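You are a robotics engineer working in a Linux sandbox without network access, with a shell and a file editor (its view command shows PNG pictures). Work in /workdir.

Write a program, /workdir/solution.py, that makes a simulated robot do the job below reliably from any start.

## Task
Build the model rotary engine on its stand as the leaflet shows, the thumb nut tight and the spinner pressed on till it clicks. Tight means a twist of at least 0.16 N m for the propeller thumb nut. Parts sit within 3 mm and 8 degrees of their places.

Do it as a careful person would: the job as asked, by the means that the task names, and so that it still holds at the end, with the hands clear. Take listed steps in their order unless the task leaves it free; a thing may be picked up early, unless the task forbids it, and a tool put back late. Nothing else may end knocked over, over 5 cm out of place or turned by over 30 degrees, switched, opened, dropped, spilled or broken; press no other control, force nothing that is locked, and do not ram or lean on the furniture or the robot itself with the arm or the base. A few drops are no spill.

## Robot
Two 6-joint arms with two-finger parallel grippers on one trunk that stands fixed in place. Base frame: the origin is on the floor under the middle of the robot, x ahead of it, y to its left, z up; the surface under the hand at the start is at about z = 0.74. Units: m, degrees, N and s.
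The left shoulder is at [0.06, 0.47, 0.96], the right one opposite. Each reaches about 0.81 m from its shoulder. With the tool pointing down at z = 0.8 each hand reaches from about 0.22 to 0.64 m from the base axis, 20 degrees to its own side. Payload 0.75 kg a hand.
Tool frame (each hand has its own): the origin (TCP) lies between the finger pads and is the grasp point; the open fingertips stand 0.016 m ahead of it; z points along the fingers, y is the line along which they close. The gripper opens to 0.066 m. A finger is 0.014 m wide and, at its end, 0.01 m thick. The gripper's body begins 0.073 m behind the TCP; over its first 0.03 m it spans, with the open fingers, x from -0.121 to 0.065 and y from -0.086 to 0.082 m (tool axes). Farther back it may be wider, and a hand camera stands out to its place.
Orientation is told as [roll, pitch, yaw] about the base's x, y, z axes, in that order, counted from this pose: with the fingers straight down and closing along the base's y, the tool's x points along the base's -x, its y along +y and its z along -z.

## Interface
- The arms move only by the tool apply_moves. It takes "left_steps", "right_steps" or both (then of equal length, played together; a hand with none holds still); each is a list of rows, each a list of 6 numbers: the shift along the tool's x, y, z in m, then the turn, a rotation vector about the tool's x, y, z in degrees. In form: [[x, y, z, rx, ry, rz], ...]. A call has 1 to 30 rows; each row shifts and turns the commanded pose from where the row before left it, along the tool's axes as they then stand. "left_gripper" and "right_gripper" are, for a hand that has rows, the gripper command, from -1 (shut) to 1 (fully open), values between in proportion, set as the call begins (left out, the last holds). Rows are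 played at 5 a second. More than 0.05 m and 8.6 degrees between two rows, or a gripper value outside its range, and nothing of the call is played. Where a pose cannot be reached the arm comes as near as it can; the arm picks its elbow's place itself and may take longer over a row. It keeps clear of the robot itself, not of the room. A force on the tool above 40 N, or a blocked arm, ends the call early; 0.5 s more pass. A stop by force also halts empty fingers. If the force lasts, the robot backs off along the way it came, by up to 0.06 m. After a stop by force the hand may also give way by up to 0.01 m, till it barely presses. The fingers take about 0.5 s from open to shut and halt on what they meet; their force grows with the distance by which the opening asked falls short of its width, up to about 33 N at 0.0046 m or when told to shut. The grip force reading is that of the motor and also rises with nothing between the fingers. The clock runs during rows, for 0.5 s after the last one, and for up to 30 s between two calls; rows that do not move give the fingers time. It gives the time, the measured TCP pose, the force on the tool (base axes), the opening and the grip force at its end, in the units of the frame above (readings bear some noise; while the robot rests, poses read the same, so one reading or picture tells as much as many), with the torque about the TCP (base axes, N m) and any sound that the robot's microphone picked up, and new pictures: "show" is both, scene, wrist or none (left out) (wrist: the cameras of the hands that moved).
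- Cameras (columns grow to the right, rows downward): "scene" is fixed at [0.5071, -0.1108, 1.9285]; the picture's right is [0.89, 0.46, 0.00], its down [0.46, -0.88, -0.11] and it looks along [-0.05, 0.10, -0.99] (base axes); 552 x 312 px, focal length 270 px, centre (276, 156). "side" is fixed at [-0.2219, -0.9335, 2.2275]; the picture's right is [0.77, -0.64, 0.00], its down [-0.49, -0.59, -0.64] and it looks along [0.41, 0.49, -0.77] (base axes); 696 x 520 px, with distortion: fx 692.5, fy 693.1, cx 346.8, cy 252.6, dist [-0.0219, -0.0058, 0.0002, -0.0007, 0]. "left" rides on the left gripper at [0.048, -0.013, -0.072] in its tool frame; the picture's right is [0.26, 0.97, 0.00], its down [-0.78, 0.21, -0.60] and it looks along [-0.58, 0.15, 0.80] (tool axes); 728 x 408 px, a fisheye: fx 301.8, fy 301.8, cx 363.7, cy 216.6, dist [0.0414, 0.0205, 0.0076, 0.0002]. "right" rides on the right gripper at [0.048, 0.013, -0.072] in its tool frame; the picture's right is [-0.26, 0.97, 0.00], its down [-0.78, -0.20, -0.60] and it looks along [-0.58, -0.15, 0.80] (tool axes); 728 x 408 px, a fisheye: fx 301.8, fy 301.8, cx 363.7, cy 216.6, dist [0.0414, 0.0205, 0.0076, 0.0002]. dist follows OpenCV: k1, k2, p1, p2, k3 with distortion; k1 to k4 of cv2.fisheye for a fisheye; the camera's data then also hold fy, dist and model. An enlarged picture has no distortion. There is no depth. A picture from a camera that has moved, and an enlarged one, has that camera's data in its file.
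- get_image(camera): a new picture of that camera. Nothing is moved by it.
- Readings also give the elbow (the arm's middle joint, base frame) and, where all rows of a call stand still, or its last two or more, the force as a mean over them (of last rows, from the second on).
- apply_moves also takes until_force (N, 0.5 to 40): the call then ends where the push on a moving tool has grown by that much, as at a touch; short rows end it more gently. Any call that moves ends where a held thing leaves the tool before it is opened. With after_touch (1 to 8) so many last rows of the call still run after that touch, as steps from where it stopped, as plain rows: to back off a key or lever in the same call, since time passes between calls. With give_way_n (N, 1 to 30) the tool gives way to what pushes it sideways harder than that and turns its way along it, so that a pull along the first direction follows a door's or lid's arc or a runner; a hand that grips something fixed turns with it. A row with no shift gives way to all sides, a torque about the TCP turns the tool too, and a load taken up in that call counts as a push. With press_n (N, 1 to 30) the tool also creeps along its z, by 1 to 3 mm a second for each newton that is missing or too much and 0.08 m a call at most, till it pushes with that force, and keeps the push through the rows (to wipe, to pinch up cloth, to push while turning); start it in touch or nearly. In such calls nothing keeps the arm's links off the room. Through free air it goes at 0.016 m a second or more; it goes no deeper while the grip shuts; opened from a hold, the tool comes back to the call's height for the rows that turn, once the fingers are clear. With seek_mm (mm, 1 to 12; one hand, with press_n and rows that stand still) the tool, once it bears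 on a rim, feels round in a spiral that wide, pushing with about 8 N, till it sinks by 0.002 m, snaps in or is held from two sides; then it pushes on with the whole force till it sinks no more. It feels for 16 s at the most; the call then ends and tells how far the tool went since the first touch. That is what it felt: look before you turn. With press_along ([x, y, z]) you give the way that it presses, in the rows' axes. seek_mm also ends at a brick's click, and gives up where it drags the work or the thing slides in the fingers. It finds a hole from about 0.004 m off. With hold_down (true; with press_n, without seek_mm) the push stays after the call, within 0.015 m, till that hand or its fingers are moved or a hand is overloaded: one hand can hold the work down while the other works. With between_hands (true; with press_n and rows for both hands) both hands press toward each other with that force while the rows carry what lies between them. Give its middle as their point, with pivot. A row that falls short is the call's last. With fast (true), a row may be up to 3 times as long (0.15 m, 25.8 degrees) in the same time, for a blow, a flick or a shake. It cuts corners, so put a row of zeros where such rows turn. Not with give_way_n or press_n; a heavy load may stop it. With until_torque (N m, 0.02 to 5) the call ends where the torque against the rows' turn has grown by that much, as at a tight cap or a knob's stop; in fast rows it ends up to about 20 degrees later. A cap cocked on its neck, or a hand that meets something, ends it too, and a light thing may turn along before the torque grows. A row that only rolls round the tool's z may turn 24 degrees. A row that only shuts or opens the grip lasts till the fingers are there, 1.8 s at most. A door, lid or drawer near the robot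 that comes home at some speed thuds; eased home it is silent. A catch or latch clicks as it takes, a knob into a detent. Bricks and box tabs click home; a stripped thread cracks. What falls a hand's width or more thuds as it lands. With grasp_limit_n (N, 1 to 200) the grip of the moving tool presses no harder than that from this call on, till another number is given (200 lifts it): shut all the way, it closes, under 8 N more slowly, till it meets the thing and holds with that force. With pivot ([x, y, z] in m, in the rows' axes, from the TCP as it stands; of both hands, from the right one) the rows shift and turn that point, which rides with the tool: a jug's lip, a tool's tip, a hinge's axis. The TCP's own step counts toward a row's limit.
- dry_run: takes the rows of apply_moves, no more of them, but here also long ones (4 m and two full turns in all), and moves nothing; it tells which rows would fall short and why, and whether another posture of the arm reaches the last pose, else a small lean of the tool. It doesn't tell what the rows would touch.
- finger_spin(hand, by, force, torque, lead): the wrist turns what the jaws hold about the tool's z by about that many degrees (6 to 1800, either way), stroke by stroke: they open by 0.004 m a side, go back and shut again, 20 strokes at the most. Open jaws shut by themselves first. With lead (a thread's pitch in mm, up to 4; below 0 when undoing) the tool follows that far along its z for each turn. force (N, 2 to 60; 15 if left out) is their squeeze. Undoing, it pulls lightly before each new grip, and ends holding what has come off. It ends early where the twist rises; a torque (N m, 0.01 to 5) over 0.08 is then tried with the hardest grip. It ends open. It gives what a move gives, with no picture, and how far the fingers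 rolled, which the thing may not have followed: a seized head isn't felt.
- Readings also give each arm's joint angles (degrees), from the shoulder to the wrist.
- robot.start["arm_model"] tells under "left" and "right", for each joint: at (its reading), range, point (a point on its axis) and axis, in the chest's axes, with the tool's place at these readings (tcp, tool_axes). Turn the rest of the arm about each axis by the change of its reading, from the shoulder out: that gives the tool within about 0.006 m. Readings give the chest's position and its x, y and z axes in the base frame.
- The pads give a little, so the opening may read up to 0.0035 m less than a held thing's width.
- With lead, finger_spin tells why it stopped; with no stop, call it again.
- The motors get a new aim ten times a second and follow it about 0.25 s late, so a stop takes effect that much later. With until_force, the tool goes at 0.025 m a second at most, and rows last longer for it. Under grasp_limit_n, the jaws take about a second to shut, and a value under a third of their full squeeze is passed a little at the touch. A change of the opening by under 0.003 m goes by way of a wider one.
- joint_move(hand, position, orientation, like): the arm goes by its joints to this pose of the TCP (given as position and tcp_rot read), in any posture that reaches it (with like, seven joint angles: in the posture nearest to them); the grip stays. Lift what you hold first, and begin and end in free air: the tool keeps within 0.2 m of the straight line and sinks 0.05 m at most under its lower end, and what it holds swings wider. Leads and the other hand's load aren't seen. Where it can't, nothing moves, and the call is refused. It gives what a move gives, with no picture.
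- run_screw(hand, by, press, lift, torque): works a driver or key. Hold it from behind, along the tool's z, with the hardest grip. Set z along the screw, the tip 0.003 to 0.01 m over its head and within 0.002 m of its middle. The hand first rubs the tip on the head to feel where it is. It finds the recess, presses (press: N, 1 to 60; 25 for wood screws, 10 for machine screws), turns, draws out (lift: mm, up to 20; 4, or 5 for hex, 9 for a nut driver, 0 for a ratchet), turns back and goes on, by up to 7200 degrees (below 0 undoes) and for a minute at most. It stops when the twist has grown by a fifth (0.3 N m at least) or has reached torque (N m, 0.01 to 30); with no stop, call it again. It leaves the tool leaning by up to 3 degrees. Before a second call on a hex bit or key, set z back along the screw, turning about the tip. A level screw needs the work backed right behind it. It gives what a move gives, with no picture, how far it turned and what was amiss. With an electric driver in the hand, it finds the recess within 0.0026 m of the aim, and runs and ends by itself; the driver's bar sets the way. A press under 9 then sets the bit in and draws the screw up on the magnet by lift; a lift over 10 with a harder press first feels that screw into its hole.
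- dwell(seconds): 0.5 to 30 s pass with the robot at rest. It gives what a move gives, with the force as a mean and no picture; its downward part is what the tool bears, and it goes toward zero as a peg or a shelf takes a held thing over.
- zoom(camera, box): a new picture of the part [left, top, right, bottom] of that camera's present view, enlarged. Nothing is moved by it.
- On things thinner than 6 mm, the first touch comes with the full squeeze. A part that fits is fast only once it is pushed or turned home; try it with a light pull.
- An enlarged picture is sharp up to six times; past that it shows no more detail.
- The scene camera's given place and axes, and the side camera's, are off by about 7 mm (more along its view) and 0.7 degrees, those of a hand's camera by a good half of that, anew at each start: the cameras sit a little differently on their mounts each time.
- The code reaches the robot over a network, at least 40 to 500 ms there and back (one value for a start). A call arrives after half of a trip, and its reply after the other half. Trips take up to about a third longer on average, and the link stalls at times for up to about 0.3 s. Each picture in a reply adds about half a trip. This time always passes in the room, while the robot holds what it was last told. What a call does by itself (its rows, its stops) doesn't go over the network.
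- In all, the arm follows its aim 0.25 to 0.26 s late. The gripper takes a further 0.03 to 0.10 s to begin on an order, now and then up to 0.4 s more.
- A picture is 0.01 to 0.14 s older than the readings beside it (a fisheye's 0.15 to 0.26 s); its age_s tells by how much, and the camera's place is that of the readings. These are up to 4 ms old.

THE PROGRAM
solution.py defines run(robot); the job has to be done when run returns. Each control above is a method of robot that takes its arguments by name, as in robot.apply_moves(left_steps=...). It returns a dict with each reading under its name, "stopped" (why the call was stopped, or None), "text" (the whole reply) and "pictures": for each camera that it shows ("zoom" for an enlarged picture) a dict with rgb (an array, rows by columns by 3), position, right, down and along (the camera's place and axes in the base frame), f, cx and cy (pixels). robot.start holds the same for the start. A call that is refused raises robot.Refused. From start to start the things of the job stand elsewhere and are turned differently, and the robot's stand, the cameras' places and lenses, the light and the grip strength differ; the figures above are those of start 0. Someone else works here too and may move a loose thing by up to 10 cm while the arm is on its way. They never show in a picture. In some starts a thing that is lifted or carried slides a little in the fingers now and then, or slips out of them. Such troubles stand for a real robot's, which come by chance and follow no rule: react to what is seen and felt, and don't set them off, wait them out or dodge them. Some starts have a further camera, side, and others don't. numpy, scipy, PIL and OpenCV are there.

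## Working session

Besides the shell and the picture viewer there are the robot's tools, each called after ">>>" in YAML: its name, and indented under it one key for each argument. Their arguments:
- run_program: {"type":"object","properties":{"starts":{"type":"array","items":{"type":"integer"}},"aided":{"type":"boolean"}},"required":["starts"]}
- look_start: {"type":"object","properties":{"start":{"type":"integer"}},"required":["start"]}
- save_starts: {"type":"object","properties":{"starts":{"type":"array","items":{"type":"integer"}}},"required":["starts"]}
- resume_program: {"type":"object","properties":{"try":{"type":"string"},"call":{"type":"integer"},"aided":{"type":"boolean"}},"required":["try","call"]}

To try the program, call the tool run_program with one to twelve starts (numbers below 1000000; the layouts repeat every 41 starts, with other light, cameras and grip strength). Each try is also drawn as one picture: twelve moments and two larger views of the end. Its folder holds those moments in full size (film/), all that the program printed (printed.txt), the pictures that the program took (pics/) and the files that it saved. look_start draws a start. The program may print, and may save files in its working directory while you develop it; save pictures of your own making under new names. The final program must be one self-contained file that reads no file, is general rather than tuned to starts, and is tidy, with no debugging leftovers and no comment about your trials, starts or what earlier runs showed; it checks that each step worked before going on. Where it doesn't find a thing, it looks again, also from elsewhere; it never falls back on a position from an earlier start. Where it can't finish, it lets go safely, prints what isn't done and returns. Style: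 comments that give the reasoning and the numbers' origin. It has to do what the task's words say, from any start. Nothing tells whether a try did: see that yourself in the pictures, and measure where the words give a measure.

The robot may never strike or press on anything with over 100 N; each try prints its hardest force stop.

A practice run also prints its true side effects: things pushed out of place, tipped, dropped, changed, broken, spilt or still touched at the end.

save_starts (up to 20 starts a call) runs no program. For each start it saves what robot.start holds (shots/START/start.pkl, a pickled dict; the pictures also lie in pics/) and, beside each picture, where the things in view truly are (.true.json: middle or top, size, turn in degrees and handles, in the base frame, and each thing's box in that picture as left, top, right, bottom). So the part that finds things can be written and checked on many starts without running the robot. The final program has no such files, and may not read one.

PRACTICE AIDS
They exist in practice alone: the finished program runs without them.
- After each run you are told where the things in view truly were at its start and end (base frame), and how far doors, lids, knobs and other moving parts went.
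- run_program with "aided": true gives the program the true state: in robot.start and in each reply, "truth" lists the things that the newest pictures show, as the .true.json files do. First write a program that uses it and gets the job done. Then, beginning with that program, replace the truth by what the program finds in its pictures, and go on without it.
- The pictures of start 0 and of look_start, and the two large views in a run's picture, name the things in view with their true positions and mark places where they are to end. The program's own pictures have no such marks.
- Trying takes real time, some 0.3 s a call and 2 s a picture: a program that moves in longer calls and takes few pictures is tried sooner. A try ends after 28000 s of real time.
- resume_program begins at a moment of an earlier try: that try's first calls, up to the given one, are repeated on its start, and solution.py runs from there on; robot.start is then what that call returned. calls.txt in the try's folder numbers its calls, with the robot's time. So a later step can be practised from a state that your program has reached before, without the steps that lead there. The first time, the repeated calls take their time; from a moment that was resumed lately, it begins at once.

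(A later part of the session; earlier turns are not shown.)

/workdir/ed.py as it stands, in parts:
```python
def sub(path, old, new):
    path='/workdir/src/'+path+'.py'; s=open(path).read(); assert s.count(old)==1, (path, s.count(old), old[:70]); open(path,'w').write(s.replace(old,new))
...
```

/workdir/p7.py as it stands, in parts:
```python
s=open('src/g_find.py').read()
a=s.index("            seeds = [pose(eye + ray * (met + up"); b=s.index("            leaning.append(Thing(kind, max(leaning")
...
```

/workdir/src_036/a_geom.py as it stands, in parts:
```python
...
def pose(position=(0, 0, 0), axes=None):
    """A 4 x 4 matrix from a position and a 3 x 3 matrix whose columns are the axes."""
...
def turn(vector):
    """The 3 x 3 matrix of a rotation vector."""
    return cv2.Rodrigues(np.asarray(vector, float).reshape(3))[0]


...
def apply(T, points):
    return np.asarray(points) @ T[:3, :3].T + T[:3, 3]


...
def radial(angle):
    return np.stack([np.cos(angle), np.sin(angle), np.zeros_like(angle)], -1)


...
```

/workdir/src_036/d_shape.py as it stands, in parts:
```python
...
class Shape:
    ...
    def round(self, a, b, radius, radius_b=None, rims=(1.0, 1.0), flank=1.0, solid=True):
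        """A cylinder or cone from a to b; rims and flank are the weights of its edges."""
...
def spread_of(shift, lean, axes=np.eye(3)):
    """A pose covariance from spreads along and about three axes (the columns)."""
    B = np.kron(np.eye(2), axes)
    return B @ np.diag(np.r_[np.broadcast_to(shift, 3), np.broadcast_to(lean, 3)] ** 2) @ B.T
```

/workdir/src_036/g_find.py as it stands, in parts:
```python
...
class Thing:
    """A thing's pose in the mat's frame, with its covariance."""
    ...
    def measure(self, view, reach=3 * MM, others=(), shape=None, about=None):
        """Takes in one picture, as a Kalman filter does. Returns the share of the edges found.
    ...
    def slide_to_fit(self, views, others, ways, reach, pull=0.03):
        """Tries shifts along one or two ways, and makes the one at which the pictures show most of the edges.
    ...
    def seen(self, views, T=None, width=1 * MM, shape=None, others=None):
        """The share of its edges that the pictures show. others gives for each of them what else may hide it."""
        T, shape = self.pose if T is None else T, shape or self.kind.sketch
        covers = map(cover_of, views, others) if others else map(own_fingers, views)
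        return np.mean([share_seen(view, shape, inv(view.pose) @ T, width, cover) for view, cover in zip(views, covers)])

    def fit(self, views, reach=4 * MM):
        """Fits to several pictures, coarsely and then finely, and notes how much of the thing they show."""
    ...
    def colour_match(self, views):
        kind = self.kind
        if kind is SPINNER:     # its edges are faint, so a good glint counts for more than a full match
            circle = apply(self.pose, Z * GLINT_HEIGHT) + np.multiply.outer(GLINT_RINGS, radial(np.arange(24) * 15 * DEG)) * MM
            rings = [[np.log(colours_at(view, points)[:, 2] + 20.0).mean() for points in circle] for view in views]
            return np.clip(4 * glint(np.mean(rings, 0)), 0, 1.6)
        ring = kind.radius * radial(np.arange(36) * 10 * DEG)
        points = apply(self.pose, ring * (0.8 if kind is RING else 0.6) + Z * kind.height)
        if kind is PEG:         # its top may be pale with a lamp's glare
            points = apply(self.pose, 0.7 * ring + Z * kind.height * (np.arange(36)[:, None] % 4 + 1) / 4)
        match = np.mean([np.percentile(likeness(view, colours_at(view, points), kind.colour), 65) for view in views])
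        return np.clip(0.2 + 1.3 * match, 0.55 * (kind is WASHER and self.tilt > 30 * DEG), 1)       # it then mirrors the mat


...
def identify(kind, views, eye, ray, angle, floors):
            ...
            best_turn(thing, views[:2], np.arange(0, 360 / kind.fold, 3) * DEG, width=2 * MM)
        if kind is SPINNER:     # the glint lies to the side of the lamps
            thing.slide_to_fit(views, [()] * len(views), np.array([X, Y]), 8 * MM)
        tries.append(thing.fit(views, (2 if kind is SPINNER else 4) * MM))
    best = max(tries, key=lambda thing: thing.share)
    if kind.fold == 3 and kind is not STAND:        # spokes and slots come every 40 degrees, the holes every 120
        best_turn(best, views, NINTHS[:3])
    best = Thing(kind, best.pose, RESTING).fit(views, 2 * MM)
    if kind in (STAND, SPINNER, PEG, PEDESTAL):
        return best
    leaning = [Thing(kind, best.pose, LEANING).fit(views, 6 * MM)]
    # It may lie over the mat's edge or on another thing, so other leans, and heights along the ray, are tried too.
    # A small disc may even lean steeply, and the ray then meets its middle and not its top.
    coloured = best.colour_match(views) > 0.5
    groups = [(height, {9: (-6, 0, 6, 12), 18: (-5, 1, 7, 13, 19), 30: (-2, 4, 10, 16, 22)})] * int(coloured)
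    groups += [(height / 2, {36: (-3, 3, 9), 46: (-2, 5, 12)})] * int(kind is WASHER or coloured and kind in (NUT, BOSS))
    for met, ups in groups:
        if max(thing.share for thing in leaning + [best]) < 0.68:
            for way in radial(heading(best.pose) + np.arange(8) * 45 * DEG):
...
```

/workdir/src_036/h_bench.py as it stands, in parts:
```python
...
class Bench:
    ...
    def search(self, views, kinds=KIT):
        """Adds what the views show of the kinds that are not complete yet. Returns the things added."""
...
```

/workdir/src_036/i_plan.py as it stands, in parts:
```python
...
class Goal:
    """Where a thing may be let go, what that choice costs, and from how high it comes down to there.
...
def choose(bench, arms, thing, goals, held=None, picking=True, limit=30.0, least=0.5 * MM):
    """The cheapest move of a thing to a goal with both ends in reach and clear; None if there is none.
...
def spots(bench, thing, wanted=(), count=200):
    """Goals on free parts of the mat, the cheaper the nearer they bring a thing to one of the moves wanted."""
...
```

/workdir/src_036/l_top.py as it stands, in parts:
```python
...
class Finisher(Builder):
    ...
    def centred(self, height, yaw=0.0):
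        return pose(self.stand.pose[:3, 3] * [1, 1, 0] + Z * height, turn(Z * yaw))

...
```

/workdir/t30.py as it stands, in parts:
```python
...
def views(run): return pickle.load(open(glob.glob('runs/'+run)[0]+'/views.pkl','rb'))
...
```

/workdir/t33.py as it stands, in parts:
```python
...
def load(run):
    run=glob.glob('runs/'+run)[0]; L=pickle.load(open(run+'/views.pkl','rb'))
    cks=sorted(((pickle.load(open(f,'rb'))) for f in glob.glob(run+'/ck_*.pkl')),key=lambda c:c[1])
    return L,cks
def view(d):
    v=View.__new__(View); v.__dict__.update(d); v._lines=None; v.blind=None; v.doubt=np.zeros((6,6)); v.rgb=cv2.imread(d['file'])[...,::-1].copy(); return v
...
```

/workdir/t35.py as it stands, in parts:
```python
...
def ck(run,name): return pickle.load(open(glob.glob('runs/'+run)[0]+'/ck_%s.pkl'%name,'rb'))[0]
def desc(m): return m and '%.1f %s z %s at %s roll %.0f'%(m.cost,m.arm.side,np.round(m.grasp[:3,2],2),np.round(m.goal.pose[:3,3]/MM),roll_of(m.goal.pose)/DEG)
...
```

```bash
cd /workdir && cat t33.py t58.py; grep -n "class Kind" -A32 src/e_parts.py; sed -n 1,110p src/d_shape.py; ls runs/036_start602
```

```text
import sys,time; sys.path.insert(0,'/workdir')
from dev3 import *
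HOOKS['log']=lambda *a,**k:0
cv2.setNumThreads(1)
def load(run):
    run=glob.glob('runs/'+run)[0]; L=pickle.load(open(run+'/views.pkl','rb'))
    cks=sorted(((pickle.load(open(f,'rb'))) for f in glob.glob(run+'/ck_*.pkl')),key=lambda c:c[1])
    return L,cks
def view(d):
    v=View.__new__(View); v.__dict__.update(d); v._lines=None; v.blind=None; v.doubt=np.zeros((6,6)); v.rgb=cv2.imread(d['file'])[...,::-1].copy(); return v
def cases(run):
    L,cks=load(run)
    for i,d in enumerate(L[:-1]):
        if d['tag']=='inspect' and L[i+1]['tag']=='inspect' and L[i+1]['call']==d['call'] and d['things'] and d['things'][0][0]=='cylinder':
            job=[c for c in cks if c[1]<=d['call']][-1][0]
            nxt=[e for e in L[i+2:i+6] if e['tag']=='before' and e['things'][0][0]=='cylinder']
            yield i,job,[view(x).without(job.bench.model(),np.eye(4)) for x in L[i:i+2]],d['things'][0][1],nxt[0]['things'][0][1] if nxt else None
if __name__=='__main__':
  for run in sys.argv[1:]:
    for i,job,vs,T,B in cases(run):
        t=time.process_time(); g=pose(T[:3,3]*[1,1,0]+Z*(10.5*MM if T[2,3]>5*MM else 1.5*MM),turn(Z*heading(T))); e=fit_cylinder(vs,[g],True)
        ref=B if B is not None else T
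        print(run[-3:],i,np.round(e.pose[:3,3]/MM),'roll %.0f'%(roll_of(e.pose)/DEG),'pitch %.0f'%(e.pose[2,0]/DEG),'merit %.2f'%e.share,'edges %.2f'%e.seen(vs,width=0.6*MM,shape=CYLINDER.shape),'off %.1f mm %.1f deg'%(norm(gap(ref,e.pose)[:3])/MM,norm(gap(ref,e.pose)[3:])/DEG),'ref' if B is not None else '','%.1fs'%(time.process_time()-t),flush=True)
from t33 import *
for run in sys.argv[1:]:
    L,cks=load(run); job=cks[0][0]; V=[view(d) for d in L[:12]]; b=job.bench; old=b.things; b.things=[]; t0=time.time(); b.search(V)
    d=lambda t:'%s %s t%.0f m%.2f'%(t.kind.name[:9],np.round(t.middle/MM),t.tilt/DEG,t.merit)
    same=lambda a,c:a.kind is c.kind and norm(a.middle-c.middle)<2*MM and norm(a.pose[:3,2]-c.pose[:3,2])<0.06
    print(run,'%.0fs'%(time.time()-t0),'NEW',[d(t) for t in b.things if t.kind not in (PEG,PEDESTAL) and not any(same(t,o) for o in old)],'OLD',[d(o) for o in old if o.kind not in (PEG,PEDESTAL) and not any(same(t,o) for t in b.things)],flush=True)
164:class Kind:
165-    """A kind of thing. It looks the same after a turn by 1/fold of a circle; fold 0 means round.
166-
167-    radius and height are its hub's, seat the height of its underside in the finished model.
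168-    """
169-
170-    def __init__(self, name, shape, colour, radius, height, fold=0, seat=None, sketch=None):
171-        self.name, self.shape, self.sketch, self.colour, self.fold = name, shape, sketch or shape, colour, fold
172-        self.radius, self.height, self.seat = radius * MM, height * MM, seat and seat * MM
173-        self.middle = 28 * MM * X if fold == 1 else self.height / 2 * Z
174-        # The error of a distance judged by apparent size, as a share; of the stand, close views show only the shaft.
175-        self.blur = 0.15 / {'stand': 4, 'cylinder': 20}.get(name, radius)
176-        self.cloud = self.sketch.cloud(2.5 * MM if radius < 50 else 3.5 * MM)
177-
178-
179-STAND = Kind('stand', stand_shape(), 'dark', 65, 14, 3)
180-RING = Kind('mounting ring', ring_shape(), 'red', 26, 12, 0, 26)
181-INTAKE = Kind('intake pipe ring', intake_shape(), 'copper', 23, 16, 3, 38)
182-CRANKCASE = Kind('crankcase', crankcase_shape(), 'steel', 33, 20, 3, 54)
183-CYLINDER = Kind('cylinder', cylinder_shape(), 'dark', 10.5, 10.5, 1, sketch=cylinder_shape(fins=False))
184-CYLINDER_ENDS = cylinder_shape(0, fins=False)
185-COVER = Kind('crankcase cover', cover_shape(), 'steel', 32.5, 10, 3, 74)
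186-PUSH_RODS = Kind('push rod ring', push_rod_shape(), 'steel', 21, 14, 3, 84)
187-BOSS = Kind('propeller boss', disc(18.9, 10, bevel=0.5, foot=0.8), 'dark', 19, 10, 0, 98)
188-PROPELLER = Kind('propeller', propeller_shape(), 'wood', 17, 14, 2, 108)
189-WASHER = Kind('washer', disc(18, 4, bevel=0.5, foot=0.3), 'steel', 18, 4, 0, 122)
190-NUT = Kind('thumb nut', nut_shape(), 'bright brass', 15, 13.5, 0, 127)
191-SPINNER = Kind('spinner', SpinnerShape(), 'steel', 11, 7.5, 0, 143.7)
192-PEG = Kind('peg', peg_shape(3.5, 8), 'pine', 3.5, 8)
193-PEDESTAL = Kind('pedestal', peg_shape(9, 9), 'pine', 9, 9)
194-
195-TIP = np.array([3.3, 0, 16.3]) * MM       # the middle of the fingertips' edge in the tool's frame
196-TIP_WIDTH = 10.4 * MM
from c_arm import *

# ---------------------------------------------------------------- edge models, and fitting them to pictures


def square_to(axis):
    """Two unit vectors square to an axis and to each other."""
    u = unit(np.cross(axis, Y if abs(axis[1]) < 0.9 else X))
    return u, np.cross(axis, u)


class Shape:
    """A thing as the camera sees it: its sharp edges, its round flanks, and convex solids that hide what is behind.

    The methods that build it take millimetres.
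    """

    def __init__(self):
        self.points, self.tangents, self.weights = np.zeros((0, 3)), np.zeros((0, 3)), np.zeros(0)
        self.flanks = []        # both ends, both radii, weight
        self.solids = []        # planes (outward normal, offset), middle, radius, corners

    def _edge(self, points, tangents, weight):
        self.points = np.r_[self.points, points * MM]
        self.tangents = np.r_[self.tangents, unit(tangents)]
        self.weights = np.r_[self.weights, np.full(len(points), weight)]

    def circle(self, centre, radius, axis=Z, weight=1.0, count=None):
        count = count or int(np.clip(4 * radius, 16, 120))
        u, v = square_to(axis)
        a = (np.arange(count)[:, None] + 0.5) * 2 * np.pi / count
        self._edge(centre + radius * (u * np.cos(a) + v * np.sin(a)), v * np.cos(a) - u * np.sin(a), weight)

    def lines(self, corners, closed=False, weight=1.0, spacing=1.2):
        corners = np.asarray(corners, float)
        for a, b in zip(corners, np.roll(corners, -1, 0) if closed else corners[1:]):
            count = max(1, int(norm(b - a) / spacing))
            self._edge(a + np.outer((np.arange(count) + 0.5) / count, b - a), np.tile(b - a, (count, 1)), weight)

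    def solid(self, corners):
        corners = np.asarray(corners, float) * MM
        planes = np.unique(np.round(ConvexHull(corners).equations, 6), axis=0)
        middle = (corners.min(0) + corners.max(0)) / 2
        self.solids.append((planes, middle, norm(corners - middle).max(), corners))

    def round(self, a, b, radius, radius_b=None, rims=(1.0, 1.0), flank=1.0, solid=True):
        """A cylinder or cone from a to b; rims and flank are the weights of its edges."""
        a, b = np.asarray(a, float), np.asarray(b, float)
        radii, axis = (radius, radius if radius_b is None else radius_b), unit(b - a)
        for end, r, weight in zip((a, b), radii, rims):
            if weight:
                self.circle(end, r, axis, weight)
        if flank:
            self.flanks.append((a * MM, b * MM, radii[0] * MM, radii[1] * MM, flank))
        if solid:
            u, v = square_to(axis)
            angles = np.linspace(0, 2 * np.pi, 8 if radius < 5 else 16 if radius < 15 else 32, endpoint=False)[:, None]
            ring = u * np.cos(angles) + v * np.sin(angles)
            self.solid(np.r_[a + radii[0] * ring, b + radii[1] * ring])

    def block(self, low, high, weight=1.0):
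        corners = np.array([[x, y, z] for x in (low[0], high[0]) for y in (low[1], high[1]) for z in (low[2], high[2])])
        for i in range(8):
            for bit in (1, 2, 4):
                if weight and not i & bit:
                    self.lines(corners[[i, i | bit]], weight=weight)
        self.solid(corners)

    def add(self, other, T=np.eye(4), edges=True):
        """Takes in another shape at a pose; without its edges it only hides things."""
        R = T[:3, :3]
        if edges:
            self.points = np.r_[self.points, apply(T, other.points)]
            self.tangents = np.r_[self.tangents, other.tangents @ R.T]
            self.weights = np.r_[self.weights, other.weights]
            self.flanks += [(apply(T, a), apply(T, b), *rest) for a, b, *rest in other.flanks]
        for planes, middle, radius, corners in other.solids:
            normals = planes[:, :3] @ R.T
            self.solids.append((np.c_[normals, planes[:, 3] - normals @ T[:3, 3]], apply(T, middle), radius,
                                apply(T, corners)))
        return self

    def cloud(self, spacing=2.5 * MM):
        """Points spread over the solids' outer faces."""
        points = []
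        for *_, corners in self.solids:
            for a, b, c in corners[ConvexHull(corners).simplices]:
                n = int(max(norm(a - b), norm(b - c), norm(c - a)) / spacing) + 1
                i, j = np.triu_indices(n + 1)
                points.append(a + np.outer(i / n, b - a) + np.outer(1 - j / n, c - a))
        points = np.concatenate(points)
        points = points[np.argsort(-norm(points - points.mean(0)))]      # of near neighbours, keep the outermost
        points = points[np.unique(np.floor(points / spacing), axis=0, return_index=True)[1]]
        return points[self.distances(points) > -1 * MM]

    def distances(self, points, beyond=0.03):
        """How far each point lies outside the solids, at the least; below zero inside."""
        distance = np.full(len(points), beyond)
        for planes, middle, radius, _ in self.solids:
            offset = points - middle
            near = np.nonzero(np.einsum('ij,ij->i', offset, offset) < (radius + beyond) ** 2)[0]
            if len(near):
                distance[near] = np.minimum(distance[near], (planes[:, :3] @ points[near].T + planes[:, 3:]).max(0))
        return distance

    def outline(self, eye):
        """Points, tangents and weights of all edges, with the flanks as they are seen from a point."""
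        points, tangents, weights = [self.points], [self.tangents], [self.weights]
        for a, b, ra, rb, weight in self.flanks:
            length = norm(b - a)
calls.txt
ck_crankcase.pkl
ck_crankcase_cover.pkl
ck_cylinder_1.pkl
ck_cylinder_2.pkl
ck_cylinder_3.pkl
ck_cylinder_4.pkl
ck_cylinder_5.pkl
ck_cylinder_6.pkl
ck_cylinder_7.pkl
ck_cylinder_8.pkl
ck_cylinder_9.pkl
ck_intake_pipe_ring.pkl
ck_mounting_ring.pkl
ck_propeller.pkl
ck_propeller_boss.pkl
ck_push_rod_ring.pkl
ck_room_round_the_stand.pkl
ck_survey.pkl
ck_thumb_nut.pkl
ck_washer.pkl
film
film.png
im000.jpg
im001.jpg
im002.jpg
im003.jpg
im004.jpg
im005.jpg
im006.jpg
im007.jpg
im008.jpg
im009.jpg
im010.jpg
im011.jpg
im012.jpg
im013.jpg
im014.jpg
im015.jpg
im016.jpg
im017.jpg
im018.jpg
im019.jpg
im020.jpg
im021.jpg
im022.jpg
im023.jpg
im024.jpg
im025.jpg
im026.jpg
im027.jpg
im028.jpg
im029.jpg
im030.jpg
im031.jpg
im032.jpg
im033.jpg
im034.jpg
im035.jpg
im036.jpg
im037.jpg
im038.jpg
im039.jpg
im040.jpg
im041.jpg
im042.jpg
im043.jpg
im044.jpg
im045.jpg
im046.jpg
im047.jpg
im048.jpg
im049.jpg
im050.jpg
im051.jpg
im052.jpg
im053.jpg
im054.jpg
im055.jpg
im056.jpg
im057.jpg
im058.jpg
im059.jpg
im060.jpg
im061.jpg
im062.jpg
im063.jpg
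im064.jpg
im065.jpg
im066.jpg
im067.jpg
im068.jpg
im069.jpg
im070.jpg
im071.jpg
im072.jpg
im073.jpg
im074.jpg
im075.jpg
im076.jpg
im077.jpg
im078.jpg
im079.jpg
im080.jpg
im081.jpg
im082.jpg
im083.jpg
im084.jpg
im085.jpg
im086.jpg
im087.jpg
im088.jpg
im089.jpg
im090.jpg
im091.jpg
im092.jpg
im093.jpg
im094.jpg
im095.jpg
im096.jpg
im097.jpg
im098.jpg
im099.jpg
im100.jpg
im101.jpg
im102.jpg
im103.jpg
im104.jpg
im105.jpg
im106.jpg
im107.jpg
im108.jpg
im109.jpg
im110.jpg
im111.jpg
im112.jpg
im113.jpg
im114.jpg
im115.jpg
im116.jpg
im117.jpg
im118.jpg
im119.jpg
im120.jpg
im121.jpg
im122.jpg
im123.jpg
im124.jpg
im125.jpg
im126.jpg
im127.jpg
im128.jpg
im129.jpg
im130.jpg
im131.jpg
im132.jpg
im133.jpg
im134.jpg
im135.jpg
im136.jpg
im137.jpg
im138.jpg
im139.jpg
im140.jpg
im141.jpg
im142.jpg
im143.jpg
im144.jpg
im145.jpg
im146.jpg
im147.jpg
im148.jpg
im149.jpg
im150.jpg
im151.jpg
im152.jpg
im153.jpg
im154.jpg
im155.jpg
im156.jpg
im157.jpg
im158.jpg
im159.jpg
im160.jpg
im161.jpg
im162.jpg
im163.jpg
im164.jpg
im165.jpg
im166.jpg
im167.jpg
im168.jpg
im169.jpg
im170.jpg
im171.jpg
im172.jpg
im173.jpg
im174.jpg
im175.jpg
im176.jpg
im177.jpg
im178.jpg
im179.jpg
im180.jpg
im181.jpg
im182.jpg
im183.jpg
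im184.jpg
im185.jpg
im186.jpg
im187.jpg
im188.jpg
im189.jpg
im190.jpg
im191.jpg
im192.jpg
im193.jpg
im194.jpg
im195.jpg
im196.jpg
im197.jpg
im198.jpg
im199.jpg
im200.jpg
im201.jpg
im202.jpg
im203.jpg
im204.jpg
im205.jpg
im206.jpg
im207.jpg
im208.jpg
im209.jpg
im210.jpg
im211.jpg
im212.jpg
im213.jpg
im214.jpg
im215.jpg
im216.jpg
im217.jpg
im218.jpg
im219.jpg
im220.jpg
im221.jpg
im222.jpg
im223.jpg
im224.jpg
im225.jpg
im226.jpg
im227.jpg
im228.jpg
im229.jpg
im230.jpg
im231.jpg
im232.jpg
im233.jpg
im234.jpg
im235.jpg
im236.jpg
im237.jpg
im238.jpg
im239.jpg
im240.jpg
im241.jpg
im242.jpg
im243.jpg
im244.jpg
im245.jpg
im246.jpg
im247.jpg
im248.jpg
im249.jpg
im250.jpg
im251.jpg
im252.jpg
im253.jpg
im254.jpg
im255.jpg
im256.jpg
im257.jpg
im258.jpg
im259.jpg
im260.jpg
im261.jpg
im262.jpg
im263.jpg
im264.jpg
im265.jpg
im266.jpg
im267.jpg
im268.jpg
im269.jpg
im270.jpg
im271.jpg
im272.jpg
im273.jpg
im274.jpg
im275.jpg
im276.jpg
im277.jpg
im278.jpg
im279.jpg
im280.jpg
im281.jpg
im282.jpg
im283.jpg
im284.jpg
im285.jpg
im286.jpg
im287.jpg
im288.jpg
im289.jpg
im290.jpg
im291.jpg
im292.jpg
im293.jpg
im294.jpg
im295.jpg
im296.jpg
im297.jpg
im298.jpg
im299.jpg
im300.jpg
im301.jpg
im302.jpg
im303.jpg
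im304.jpg
im305.jpg
im306.jpg
im307.jpg
im308.jpg
im309.jpg
im310.jpg
im311.jpg
im312.jpg
im313.jpg
im314.jpg
im315.jpg
im316.jpg
im317.jpg
im318.jpg
im319.jpg
im320.jpg
im321.jpg
im322.jpg
im323.jpg
im324.jpg
im325.jpg
im326.jpg
im327.jpg
im328.jpg
im329.jpg
im330.jpg
im331.jpg
im332.jpg
im333.jpg
im334.jpg
im335.jpg
im336.jpg
im337.jpg
im338.jpg
im339.jpg
im340.jpg
im341.jpg
im342.jpg
im343.jpg
im344.jpg
im345.jpg
im346.jpg
im347.jpg
im348.jpg
im349.jpg
im350.jpg
im351.jpg
im352.jpg
im353.jpg
im354.jpg
im355.jpg
im356.jpg
im357.jpg
im358.jpg
im359.jpg
im360.jpg
im361.jpg
im362.jpg
im363.jpg
im364.jpg
im365.jpg
im366.jpg
im367.jpg
im368.jpg
im369.jpg
im370.jpg
im371.jpg
im372.jpg
im373.jpg
im374.jpg
im375.jpg
im376.jpg
im377.jpg
im378.jpg
im379.jpg
im380.jpg
im381.jpg
im382.jpg
im383.jpg
im384.jpg
im385.jpg
im386.jpg
im387.jpg
im388.jpg
im389.jpg
im390.jpg
im391.jpg
im392.jpg
log.txt
pics
printed.txt
solution.py
views.pkl
```

```bash
cd /workdir && grep -n "class SpinnerShape" -A36 src/e_parts.py; sed -n 110,252p src/d_shape.py; sed -n 296,312p src/j_hands.py; cat ed.py
```

```text
135:class SpinnerShape(Shape):
136-    """Half an egg on a low drum."""
137-
138-    FOOT, RADII = Z * 7.5, np.array([11.05, 11.05, 15])
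139-
140-    def __init__(self):
141-        super().__init__()
142-        self.round(0 * Z, self.FOOT, self.RADII[0])
143-        self.solid([self.FOOT + self.RADII * (radial(way) * np.cos(up) + Z * np.sin(up))
144-                    for way in np.arange(0, 360, 24) * DEG for up in np.arange(0, 81, 20) * DEG])
145-
146-    def outline(self, eye):
147-        """Scaled by its radii the egg is a ball, whose outline is a circle."""
148-        e, angles = (eye / MM - self.FOOT) / self.RADII, np.arange(60)[:, None] * 6 * DEG
149-        u, v = square_to(unit(e))
150-        points = e / (e @ e) + np.sqrt(max(1 - 1 / (e @ e), 0)) * (u * np.cos(angles) + v * np.sin(angles))
151-        egg = (self.FOOT + points * self.RADII) * MM, unit((v * np.cos(angles) - u * np.sin(angles)) * self.RADII), np.full(60, 0.8)
152-        return [np.r_[drum, more[points[:, 2] > 0]] for drum, more in zip(super().outline(eye), egg)]
153-
154-
155-def peg_shape(radius, height):
156-    shape = Shape()
157-    shape.round([0, 0, 0], [0, 0, height], radius, rims=(0.5, 0), flank=1)
158-    shape.round([0, 0, height], [0, 0, height + 0.5], radius, radius - 0.8, rims=(0, 1), flank=0, solid=False)
159-    if radius > 5:      # a pedestal carries a pin
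160-        shape.round([0, 0, height], [0, 0, height + 7], 3.4, rims=(0, 0), flank=0.5)
161-    return shape
162-
163-
164-class Kind:
165-    """A kind of thing. It looks the same after a turn by 1/fold of a circle; fold 0 means round.
166-
167-    radius and height are its hub's, seat the height of its underside in the finished model.
168-    """
169-
170-    def __init__(self, name, shape, colour, radius, height, fold=0, seat=None, sketch=None):
171-        self.name, self.shape, self.sketch, self.colour, self.fold = name, shape, sketch or shape, colour, fold
            length = norm(b - a)
            axis = (b - a) / length
            height = (eye - a) @ axis
            out = eye - a - height * axis
            cosine = (ra + (rb - ra) * height / length) / max(norm(out), 1e-6)
            if abs(cosine) < 0.95:
                count = int(np.clip(length / (1.5 * MM), 2, 24))
                for sign in (1, -1):
                    n = cosine * unit(out) + sign * np.sqrt(1 - cosine ** 2) * np.cross(axis, unit(out))
                    run = b + rb * n - a - ra * n
                    points.append(a + ra * n + np.outer((np.arange(count) + 0.5) / count, run))
                    tangents.append(np.tile(unit(run), (count, 1)))
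                    weights.append(np.full(count, weight))
        return np.concatenate(points), np.concatenate(tangents), np.concatenate(weights)

    def hides(self, points, eye, grown=-0.12 * MM):
        """Which points are hidden from the eye by the solids, each grown by a margin."""
        hidden = np.zeros(len(points), bool)
        to_eye = eye - points
        way = unit(to_eye)
        for planes, middle, radius, _ in self.solids:
            near = np.nonzero(~hidden & (norm(np.cross(middle - points, way)) < radius + grown))[0]
            if len(near):
                start = points[near] @ planes[:, :3].T + planes[:, 3] - grown
                rate = to_eye[near] @ planes[:, :3].T
                cut = -start / np.where(np.abs(rate) < 1e-12, 1e-12, rate)
                enters, leaves = np.where(rate < 0, cut, 0).max(1), np.where(rate >= 0, cut, 1).min(1)
                hidden[near] = np.maximum(enters, 0) < np.minimum(leaves, 1)
        return hidden


def seen_edges(view, shape, T, cover=None):
    """The edges of a shape at pose T in the camera's frame that the picture can show.

    cover is a shape in the camera's frame that may hide some of them.
    """
    eye = inv(T)[:3, 3]
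    points, tangents, weights = shape.outline(eye)
    keep = np.nonzero(view.inside(view.project(apply(T, points)), 3) & (apply(T, points)[:, 2] > 0.02)
                      & (norm(np.cross(tangents, unit(points - eye))) > 0.2))[0]
    keep = keep[~shape.hides(points[keep], eye)]
    if cover is not None:
        keep = keep[~cover.hides(apply(T, points[keep]), np.zeros(3), 0.0)]
    return points[keep], tangents[keep], weights[keep]


def edge_pixels(view, T, points, tangents):
    """The edge points in the picture, and the unit normals of the edges there."""
    p = apply(T, points)
    pixels = view.project(p)
    along = unit(view.project(p + 1e-4 * tangents @ T[:3, :3].T) - pixels)
    return pixels, along[:, ::-1] * [-1, 1]


def edges_near(view, pixels, normals, reach):
    """For each point, the offsets and strengths (0 to 1) of up to three edges within reach along its normal."""
    level = int(np.clip(np.log2(reach / 6), 0, 3))
    scale, steps = 2 ** level, int(np.ceil(reach / 2 ** level)) + 1
    grid = ((pixels + 0.5) / scale - 0.5)[:, None] + normals[:, None] * np.arange(-steps, steps + 1)[:, None]
    gx, gy, light = view.slopes_at(level, grid)
    nx, ny = normals.T[:, :, None, None]
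    across, along = norm(gx * nx + gy * ny), norm(gy * nx - gx * ny)
    left, middle, right = across[:, :-2], across[:, 1:-1], across[:, 2:]
    peak = (middle > left) & (middle >= right) & (along[:, 1:-1] < 0.6 * middle)
    strength = np.where(peak, middle ** 2 / (middle ** 2 + (EDGE_SLOPE * light[:, 1:-1]) ** 2 + 1e-9), 0)
    offset = np.arange(1 - steps, steps) + 0.5 * (left - right) / np.minimum(left - 2 * middle + right, -1e-9)
    best = np.argsort(-strength, 1)[:, :3]
    return np.take_along_axis(offset, best, 1) * scale, np.take_along_axis(strength, best, 1)


EDGE_SLOPE = 0.03       # change of log brightness per pixel at which an edge counts half


def edge_terms(view, T, edges, found, width):
    """Normal equations that pull a shape at T (camera frame) onto the edges found, and the weight that fits."""
    points, _, weights = edges
    pixels, normals, offsets, strengths = found
    p = apply(T, points)
    misses = np.sum((view.project(p) - pixels) * normals, 1)[:, None] - offsets
    votes = strengths / (1 + (misses / width) ** 2) ** 2
    best = np.argmax(votes, 1)[:, None]
    miss, vote = np.take_along_axis(misses, best, 1)[:, 0], np.take_along_axis(votes, best, 1)[:, 0] * weights
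    slope = np.c_[normals, -np.sum(normals * p[:, :2], 1) / p[:, 2]] * (view.f / p[:, 2:])
    J = np.c_[slope, np.cross(p - T[:3, 3], slope)]
    # Neighbouring points share their errors, so each counts as no better than a pixel.
    w = vote / max(width, 1.0) ** 2
    return (J.T * w) @ J, (J.T * w) @ miss, vote


def fit_shape(view, shape, T, spread, reach=3 * MM, cover=None, prior=None):
    """Refines the pose T of a shape in the camera's frame.

    spread is the 6 x 6 covariance of the prior (T unless given), reach how far off T may be.
    Returns the pose, the information that the picture gave, and the share of the edges that was found.
    """
    prior, firm = T if prior is None else prior, np.linalg.inv(spread)
    pixel = norm(T[:3, 3]) / view.f
    least = max(4.0, 0.6 * MM / pixel)
    reach = max(reach / pixel, least)
    while True:
        edges = seen_edges(view, shape, T, cover)
        if len(edges[0]) < 12:
            return T, np.zeros((6, 6)), 0.0
        pixels, normals = edge_pixels(view, T, *edges[:2])
        found = (pixels, normals, *edges_near(view, pixels, normals, reach))
        for width in np.array([0.6, 0.45, 0.3, 0.25]) * reach:
            H, g, vote = edge_terms(view, T, edges, found, width)
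            T = nudged(T, -np.linalg.solve(H + firm, g + firm @ gap(prior, T)))
        if reach <= least:
            return T, H, edge_terms(view, T, edges, found, least / 2)[2].sum() / edges[2].sum()
        reach = max(reach * 0.5, least)


def shares_shifted(view, shape, T, shifts, pitch, cover=None):
    """For each of many shifts of a shape, a pitch apart, the share of its edges that lie right on one in the picture."""
    points, tangents, weights = seen_edges(view, shape, T, cover)
    if len(points) < 12:
        return np.zeros(len(shifts))
    thin = slice(None, None, len(points) // 400 + 1)
    nx, ny = edge_pixels(view, T, points[thin], tangents[thin])[1].T[..., None]
    points = apply(T, points[thin])
    level = int(np.clip(np.log2(1.05 * pitch * view.f / norm(points.mean(0))), 0, 3))
    grid = (view.project(points + shifts[:, None]) + 0.5) / 2 ** level - 0.5
    gx, gy, light = view.slopes_at(level, grid)
    across, along = np.sum((gx * nx + gy * ny) ** 2, -1), np.sum((gy * nx - gx * ny) ** 2, -1)
    return across / (across + 3 * along + (EDGE_SLOPE * light) ** 2 + 1e-9) @ weights[thin] / weights[thin].sum()


def share_seen(view, shape, T, width=1 * MM, cover=None):
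    """The share of a shape's edges that the picture shows within about this width, without any fitting."""
    edges = seen_edges(view, shape, T, cover)
    if len(edges[0]) < 12:
        return 0.0
    pixels, normals = edge_pixels(view, T, *edges[:2])
    width = max(width * view.f / norm(T[:3, 3]), 2.0)
    offsets, strengths = edges_near(view, pixels, normals, 2 * width)
    return (strengths / (1 + (offsets / width) ** 2) ** 2).max(1) @ edges[2] / edges[2].sum()


def spread_of(shift, lean, axes=np.eye(3)):
    """A pose covariance from spreads along and about three axes (the columns)."""
    B = np.kron(np.eye(2), axes)
    return B @ np.diag(np.r_[np.broadcast_to(shift, 3), np.broadcast_to(lean, 3)] ** 2) @ B.T
        self.grip = shifted(self.grip, -Y * apply(self.grip @ grasp, TIP)[1])
        self.find_grip([arm.zoom_on(extent(self.carried(), 12 * MM))], True)

    def carried(self):
        """The held thing, at the pose that the readings and the grip give."""
        self.held.pose = self.holder.tool() @ self.grip
        return self.held

    def tool_for(self, T):
        """The tool's pose that brings the held thing to a pose."""
        return T @ inv(self.grip)

    def occluders(self, view, without=None):
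        """What may hide something from a view: the model so far, and the other arm's hand."""
        shapes = [(part.kind.sketch, part.pose) for part in self.bench.things if part.placed and part is not without]
        arm = self.arms[view.side == 'right']
        return shapes + [(fingers_shape(arm.opening), arm.tool()), (BODIES[arm.side], arm.tool())]
def sub(path, old, new):
    path='/workdir/src/'+path+'.py'; s=open(path).read(); assert s.count(old)==1, (path, s.count(old), old[:70]); open(path,'w').write(s.replace(old,new))
def func(path, name, new):
    """replace a whole def (method or function) by name; new='' deletes"""
    import re
    path='/workdir/src/'+path+'.py'; L=open(path).read().split('\n')
    i=[k for k,l in enumerate(L) if re.match(r'\s*def %s\('%name,l)]; assert len(i)==1,(name,i); i=i[0]
    ind=len(L[i])-len(L[i].lstrip()); j=i+1
    while j<len(L) and (not L[j].strip() or len(L[j])-len(L[j].lstrip())>ind): j+=1
    while not L[j-1].strip(): j-=1
    L[i:j]=new.strip('\n').split('\n') if new else []
    open(path,'w').write('\n'.join(L))
def append(path,new):
    open('/workdir/src/'+path+'.py','a').write(new)
```

```bash
cd /workdir && python3 - <<'E'
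from ed import *
sub('g_find',"""    if kind in (STAND, SPINNER, PEG, PEDESTAL):
        return best
""","""    if kind is SPINNER and best.share < 0.6:        # it may have rolled, and lie on its side
        seeds = [pose(top * [1, 1, 0] + Z * (floor + kind.radius) + by * MM, turn(Z * way) @ turn(Y * np.pi / 2)) @ pose(-Z * kind.radius)
                 for floor, top in zip(floors, tops) for way in np.arange(0, 360, 20) * DEG
                 for by in np.r_[[0 * Z], 4 * radial(np.arange(6) * 60 * DEG)]]
        seeds.sort(key=lambda T: -best.seen(views[:2], T, 2 * MM))
        lying = [Thing(kind, T, spread_of([3 * MM, 3 * MM, 0.7 * MM], np.array([4, 4, 10]) * DEG)).fit(views) for T in seeds[:6]]
        return max(lying + [best], key=lambda thing: thing.share + 0.12 * (thing is best))
    if kind in (STAND, SPINNER, PEG, PEDESTAL):
        return best
""")
sub('g_find',"        if kind is SPINNER:     # its edges are faint, so a good glint counts for more than a full match\n","        if kind is SPINNER and self.tilt < 45 * DEG:        # its edges are faint, so a good glint counts for more than a full match\n")
sub('g_find',"""        if kind is PEG:         # its top may be pale with a lamp's glare
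""","""        if kind is SPINNER:
            points = self.middle + 0.5 * ring + Z * kind.radius
        if kind is PEG:         # its top may be pale with a lamp's glare
""")
E
cat > t60.py <<'E'
from t33 import *
from t35 import ck,desc
import glob
def plan(job,t):
    b=job.bench; goals=[Goal(job.centred(SPINNER.seat, yaw), 0, 24 * MM) for yaw in np.arange(0, 360, 10) * DEG]
    m=choose(b,job.arms,t,goals); print(' direct',desc(m))
    w=[m for a in job.arms if (m:=choose(b,[a],t,goals,picking=False))]
    r=choose(b,job.arms,t,spots(b,t,w),limit=60); print(' relay',desc(r),r and r.goal.then and r.goal.then.arm.side)
L,cks=load('036*602'); job=ck('036*602','thumb_nut'); b=job.bench
idx=[i for i,d in enumerate(L[:-1]) if d['tag']=='inspect' and L[i+1]['tag']=='inspect' and i>305]
for i in idx[:5]:
    b.things=[t for t in b.things if t.kind is not SPINNER]; t0=time.time()
    f=b.search([view(L[i]),view(L[i+1])],[SPINNER]); print(i,[(np.round(t.pose[:3,3]/MM,1),np.round(t.pose[:3,2],2),round(t.share,2),round(t.merit,2)) for t in f],'%.1fs'%(time.time()-t0))
    if f and L[i+2]['tag']=='before':
        t=copy.copy(f[0]); t.spread=spread_of([1.5 * MM, 1.5 * MM, 0.5 * MM], np.array([0.5, 0.5, 1]) * DEG); print('   before',t.measure(view(L[i+2]),3*MM),gap(f[0].pose,t.pose)/U)
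t=f[0]; plan(job,t); T=t.pose.copy()
for a in range(45,360,45):
    c=apply(T,Z*11*MM); t.pose=pose(c,turn(Z*a*DEG))@pose(-c)@T; print(a,np.round(t.pose[:3,2],1)); plan(job,t)
job=cks[0][0]; b=job.bench; b.things=[t for t in b.things if t.kind is not SPINNER]; f=b.search([view(d) for d in L[:12]],[SPINNER]); print([(np.round(t.pose[:3,3]/MM,1),np.round(t.pose[:3,2],2),round(t.share,2),round(t.merit,2)) for t in f])
E
cat > t61.py <<'E'
from t33 import *
for run in sorted(glob.glob('runs/03[346]_*')):
    try: L,cks=load(run[5:])
    except Exception as e: continue
    job=cks[0][0]; b=job.bench; old=b.all(SPINNER); b.things=[t for t in b.things if t.kind not in (SPINNER,PEG,PEDESTAL)]; t0=time.time()
    f=b.search([view(d) for d in L[:12]],[SPINNER]); d=lambda t:'%s t%.0f s%.2f m%.2f'%(np.round(t.pose[:3,3]/MM),t.tilt/DEG,t.share,t.merit)
    print(run[5:],[d(t) for t in old],[d(t) for t in f],'%.0fs'%(time.time()-t0),flush=True)
E
(timeout 200 python3 t61.py > o1.txt 2>&1 &) ; timeout 200 python3 t60.py; sleep 20; cat o1.txt
```

```text
311 [(array([ 427.9, -348.9,   -9.4]), array([0., 0., 1.]), np.float64(0.41), np.float64(0.42))] 2.3s
   before 0.12549158771490124 [-0.5  -0.13 -0.22 -0.01 -0.08  0.  ]
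320 [(array([ 417.1, -349.6,    3.7]), array([ 0.98,  0.1 , -0.2 ]), np.float64(0.67), np.float64(0.67))] 2.4s
   before 0.5070746906959983 [-0.33  0.07 -0.19 -0.06 -0.02 -1.13]
329 [(array([ 417.1, -349.4,    3.4]), array([ 0.98,  0.1 , -0.2 ]), np.float64(0.67), np.float64(0.67))] 3.0s
   before 0.5190625614989332 [-0.33 -0.3  -0.11 -0.06 -0.05 -1.2 ]
338 [(array([ 427.8, -348.9,   -9.3]), array([0.01, 0.  , 1.  ]), np.float64(0.42), np.float64(0.38))] 3.4s
   before 0.1684217761553639 [-0.58  0.25  0.01 -0.09 -0.05  0.  ]
347 [(array([ 427.8, -348.9,   -9.1]), array([0.01, 0.  , 1.  ]), np.float64(0.45), np.float64(0.41))] 3.3s
   before 0.13453661374156273 [-0.48 -0.24 -0.03 -0.05  0.04 -0.  ]
 direct 5.3 right z [ 0.13 -0.75 -0.64] at [505. 120. 144.] roll 0
 relay 0.7 right z [ 0.  0. -1.] at [335. -65.   0.] roll 0 left
45 [0. 0. 1.]
 direct 5.4 right z [ 0.26  0.72 -0.64] at [505. 120. 144.] roll 0
 relay 0.7 right z [ 0.  0. -1.] at [335. -65.   0.] roll 0 left
90 [-0.  0.  1.]
 direct 5.3 right z [-0.77  0.   -0.64] at [505. 120. 144.] roll 0
 relay 0.7 right z [ 0.  0. -1.] at [335. -65.   0.] roll 0 left
135 [-0.  0.  1.]
 direct 5.3 right z [-0.59  0.49 -0.64] at [505. 120. 144.] roll 0
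 relay 0.7 right z [ 0.  0. -1.] at [335. -65.   0.] roll 0 left
180 [-0. -0.  1.]
 direct 5.3 right z [ 0.    0.77 -0.64] at [505. 120. 144.] roll 0
 relay 0.7 right z [ 0.  0. -1.] at [335. -65.   0.] roll 0 left
225 [-0. -0.  1.]
 direct 5.3 right z [ 0.49  0.59 -0.64] at [505. 120. 144.] roll 0
 relay 0.7 right z [ 0.  0. -1.] at [335. -65.   0.] roll 0 left
270 [ 0. -0.  1.]
 direct 5.3 right z [ 0.77  0.   -0.64] at [505. 120. 144.] roll 0
 relay 0.7 right z [ 0.  0. -1.] at [335. -65.   0.] roll 0 left
315 [ 0. -0.  1.]
 direct 5.3 right z [ 0.59 -0.49 -0.64] at [505. 120. 144.] roll 0
 relay 0.7 right z [ 0.  0. -1.] at [335. -65.   0.] roll 0 left
[(array([ 416.9, -349.9,    3. ]), array([ 0.98,  0.1 , -0.17]), np.float64(0.54), np.float64(0.54))]
033_start492 ['[ 354. -192.    0.] t0 s0.39 m0.63'] ['[ 354. -192.   -0.] t0 s0.41 m0.65'] 3s
033_start493 ['[556. -79.   1.] t0 s0.48 m0.77'] ['[556. -79.   1.] t0 s0.48 m0.77'] 4s
033_start494 ['[ 370. -387.   -0.] t0 s0.41 m0.66'] ['[ 370. -387.   -0.] t0 s0.41 m0.66'] 4s
033_start496 ['[331.   2.   0.] t0 s0.39 m0.62'] ['[331.   2.  -0.] t0 s0.39 m0.62'] 3s
033_start497 ['[ 525. -120.   -0.] t0 s0.52 m0.84'] ['[ 525. -120.   -0.] t0 s0.52 m0.83'] 4s
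033_start503 ['[ 444. -224.    0.] t0 s0.60 m0.96'] ['[ 444. -224.    0.] t0 s0.60 m0.96'] 4s
033_start506 ['[401. -77.   1.] t0 s0.36 m0.58'] ['[401. -76.   1.] t0 s0.37 m0.59'] 4s
033_start509 ['[ 434. -300.   -0.] t0 s0.30 m0.48'] ['[ 434. -300.   -0.] t0 s0.29 m0.46'] 12s
033_start511 ['[ 394. -150.    0.] t0 s0.42 m0.67'] ['[ 394. -150.    0.] t0 s0.41 m0.66'] 3s
033_start514 ['[ 387. -432.   -0.] t0 s0.56 m0.89'] ['[ 387. -432.   -0.] t0 s0.55 m0.89'] 3s
033_start531 ['[ 625. -183.    0.] t0 s0.52 m0.83'] ['[ 625. -183.    0.] t0 s0.52 m0.84'] 3s
034_start533 ['[ 353. -192.    0.] t0 s0.35 m0.57'] ['[ 353. -192.    0.] t0 s0.35 m0.57'] 2s
034_start537 ['[331.   2.  -0.] t0 s0.34 m0.54'] ['[331.   2.  -0.] t0 s0.34 m0.55'] 8s
034_start540 ['[ 345. -253.   -1.] t0 s0.36 m0.57'] ['[ 345. -253.   -1.] t0 s0.37 m0.59'] 3s
034_start545 ['[ 345. -272.   -0.] t0 s0.42 m0.67'] ['[ 345. -272.   -0.] t0 s0.43 m0.68'] 2s
```

```bash
cd /workdir && python3 - <<'E'
from ed import *
s=open('src/g_find.py').read()
a=s.index("    if kind is SPINNER and best.share < 0.6:"); b=s.index("    if kind in (STAND, SPINNER, PEG, PEDESTAL):")
s=s[:a]+"""    if kind is SPINNER and best.share * best.colour_match(views) < 0.6:     # it may have rolled, and lie nose down on its side
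        lying = [Thing(kind, pose(top * [1, 1, 0] + Z * (floor + kind.radius), turn(Z * way) @ turn(Y * 100 * DEG)) @ pose(-Z * 9 * MM),
                       spread_of([3 * MM, 3 * MM, 0.7 * MM], np.array([4, 4, 10]) * DEG))
                 for floor, top in zip(floors, tops) for way in np.arange(0, 360, 20) * DEG]
        for thing in lying:
            thing.slide_to_fit(views[:2], [(), ()], np.array([X, Y]), 7 * MM)
        lying = [thing.fit(views, 2 * MM) for thing in sorted(lying, key=lambda thing: -thing.seen(views))[:4]]
        return max(lying + [best], key=lambda thing: thing.share + 0.08 * (thing is best))
"""+s[b:]
open('src/g_find.py','w').write(s)
E
pkill -f t61.py; (timeout 130 python3 t61.py > o1.txt 2>&1 &) ; timeout 200 python3 t60.py; sleep 5; cat o1.txt
```

```text
311 [(array([ 417.2, -349.8,    3.3]), array([ 0.97,  0.12, -0.19]), np.float64(0.68), np.float64(0.68))] 4.9s
   before 0.44625477807270525 [-0.22  0.08 -0.11 -0.06 -0.08 -1.32]
320 [(array([ 417.1, -349.6,    3.8]), array([ 0.98,  0.09, -0.2 ]), np.float64(0.66), np.float64(0.66))] 4.8s
   before 0.5152006003109602 [-0.31  0.18 -0.24 -0.05 -0.08 -1.16]
329 [(array([ 417.1, -349.4,    3.5]), array([ 0.98,  0.1 , -0.2 ]), np.float64(0.67), np.float64(0.67))] 4.9s
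   before 0.5271772700853626 [-0.34 -0.16 -0.14 -0.06 -0.05 -1.26]
338 [(array([ 417. , -349.7,    3.8]), array([ 0.97,  0.11, -0.21]), np.float64(0.67), np.float64(0.67))] 5.3s
   before 0.5098161087280094 [-0.59  0.29 -0.23 -0.07 -0.33 -1.75]
347 [(array([ 417.1, -349.7,    3.7]), array([ 0.97,  0.11, -0.21]), np.float64(0.67), np.float64(0.67))] 5.3s
   before 0.4812581473754738 [-0.5   0.16 -0.19 -0.07 -0.1  -1.4 ]
 direct None
 relay None None
45 [ 0.6  0.8 -0.2]
 direct None
 relay None None
90 [-0.1  1.  -0.2]
 direct None
 relay None None
135 [-0.8  0.6 -0.2]
 direct None
 relay None None
180 [-1.  -0.1 -0.2]
 direct None
 relay None None
225 [-0.6 -0.8 -0.2]
 direct None
 relay None None
270 [ 0.1 -1.  -0.2]
 direct 6.9 right z [ 0.77  0.   -0.64] at [505. 120. 144.] roll 0
 relay None None
315 [ 0.8 -0.6 -0.2]
 direct 6.9 right z [ 0.77  0.   -0.64] at [505. 120. 144.] roll 0
 relay None None
[(array([ 426.6, -344.9,    0.2]), array([-0., -0.,  1.]), np.float64(0.34), np.float64(0.35))]
033_start492 ['[ 354. -192.    0.] t0 s0.39 m0.63'] ['[ 354. -192.   -0.] t0 s0.41 m0.65'] 2s
033_start493 ['[556. -79.   1.] t0 s0.48 m0.77'] ['[556. -79.   1.] t0 s0.48 m0.77'] 3s
033_start494 ['[ 370. -387.   -0.] t0 s0.41 m0.66'] ['[ 370. -387.   -0.] t0 s0.41 m0.66'] 3s
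033_start496 ['[331.   2.   0.] t0 s0.39 m0.62'] ['[331.   2.  -0.] t0 s0.39 m0.62'] 2s
033_start497 ['[ 525. -120.   -0.] t0 s0.52 m0.84'] ['[ 525. -120.   -0.] t0 s0.52 m0.83'] 2s
033_start503 ['[ 444. -224.    0.] t0 s0.60 m0.96'] ['[ 444. -224.    0.] t0 s0.60 m0.96'] 3s
033_start506 ['[401. -77.   1.] t0 s0.36 m0.58'] ['[401. -76.   1.] t0 s0.37 m0.59'] 5s
033_start509 ['[ 434. -300.   -0.] t0 s0.30 m0.48'] ['[ 434. -300.   -0.] t0 s0.29 m0.46'] 17s
033_start511 ['[ 394. -150.    0.] t0 s0.42 m0.67'] ['[ 394. -150.    0.] t0 s0.41 m0.66'] 2s
033_start514 ['[ 387. -432.   -0.] t0 s0.56 m0.89'] ['[ 387. -432.   -0.] t0 s0.55 m0.89'] 2s
033_start531 ['[ 625. -183.    0.] t0 s0.52 m0.83'] ['[ 625. -183.    0.] t0 s0.52 m0.84'] 3s
034_start533 ['[ 353. -192.    0.] t0 s0.35 m0.57'] ['[ 353. -192.    0.] t0 s0.35 m0.57'] 3s
034_start537 ['[331.   2.  -0.] t0 s0.34 m0.54'] ['[331.   2.  -0.] t0 s0.34 m0.55'] 13s
034_start540 ['[ 345. -253.   -1.] t0 s0.36 m0.57'] ['[ 345. -253.   -1.] t0 s0.37 m0.59'] 4s
034_start545 ['[ 345. -272.   -0.] t0 s0.42 m0.67'] ['[ 345. -272.   -0.] t0 s0.43 m0.68'] 2s
```

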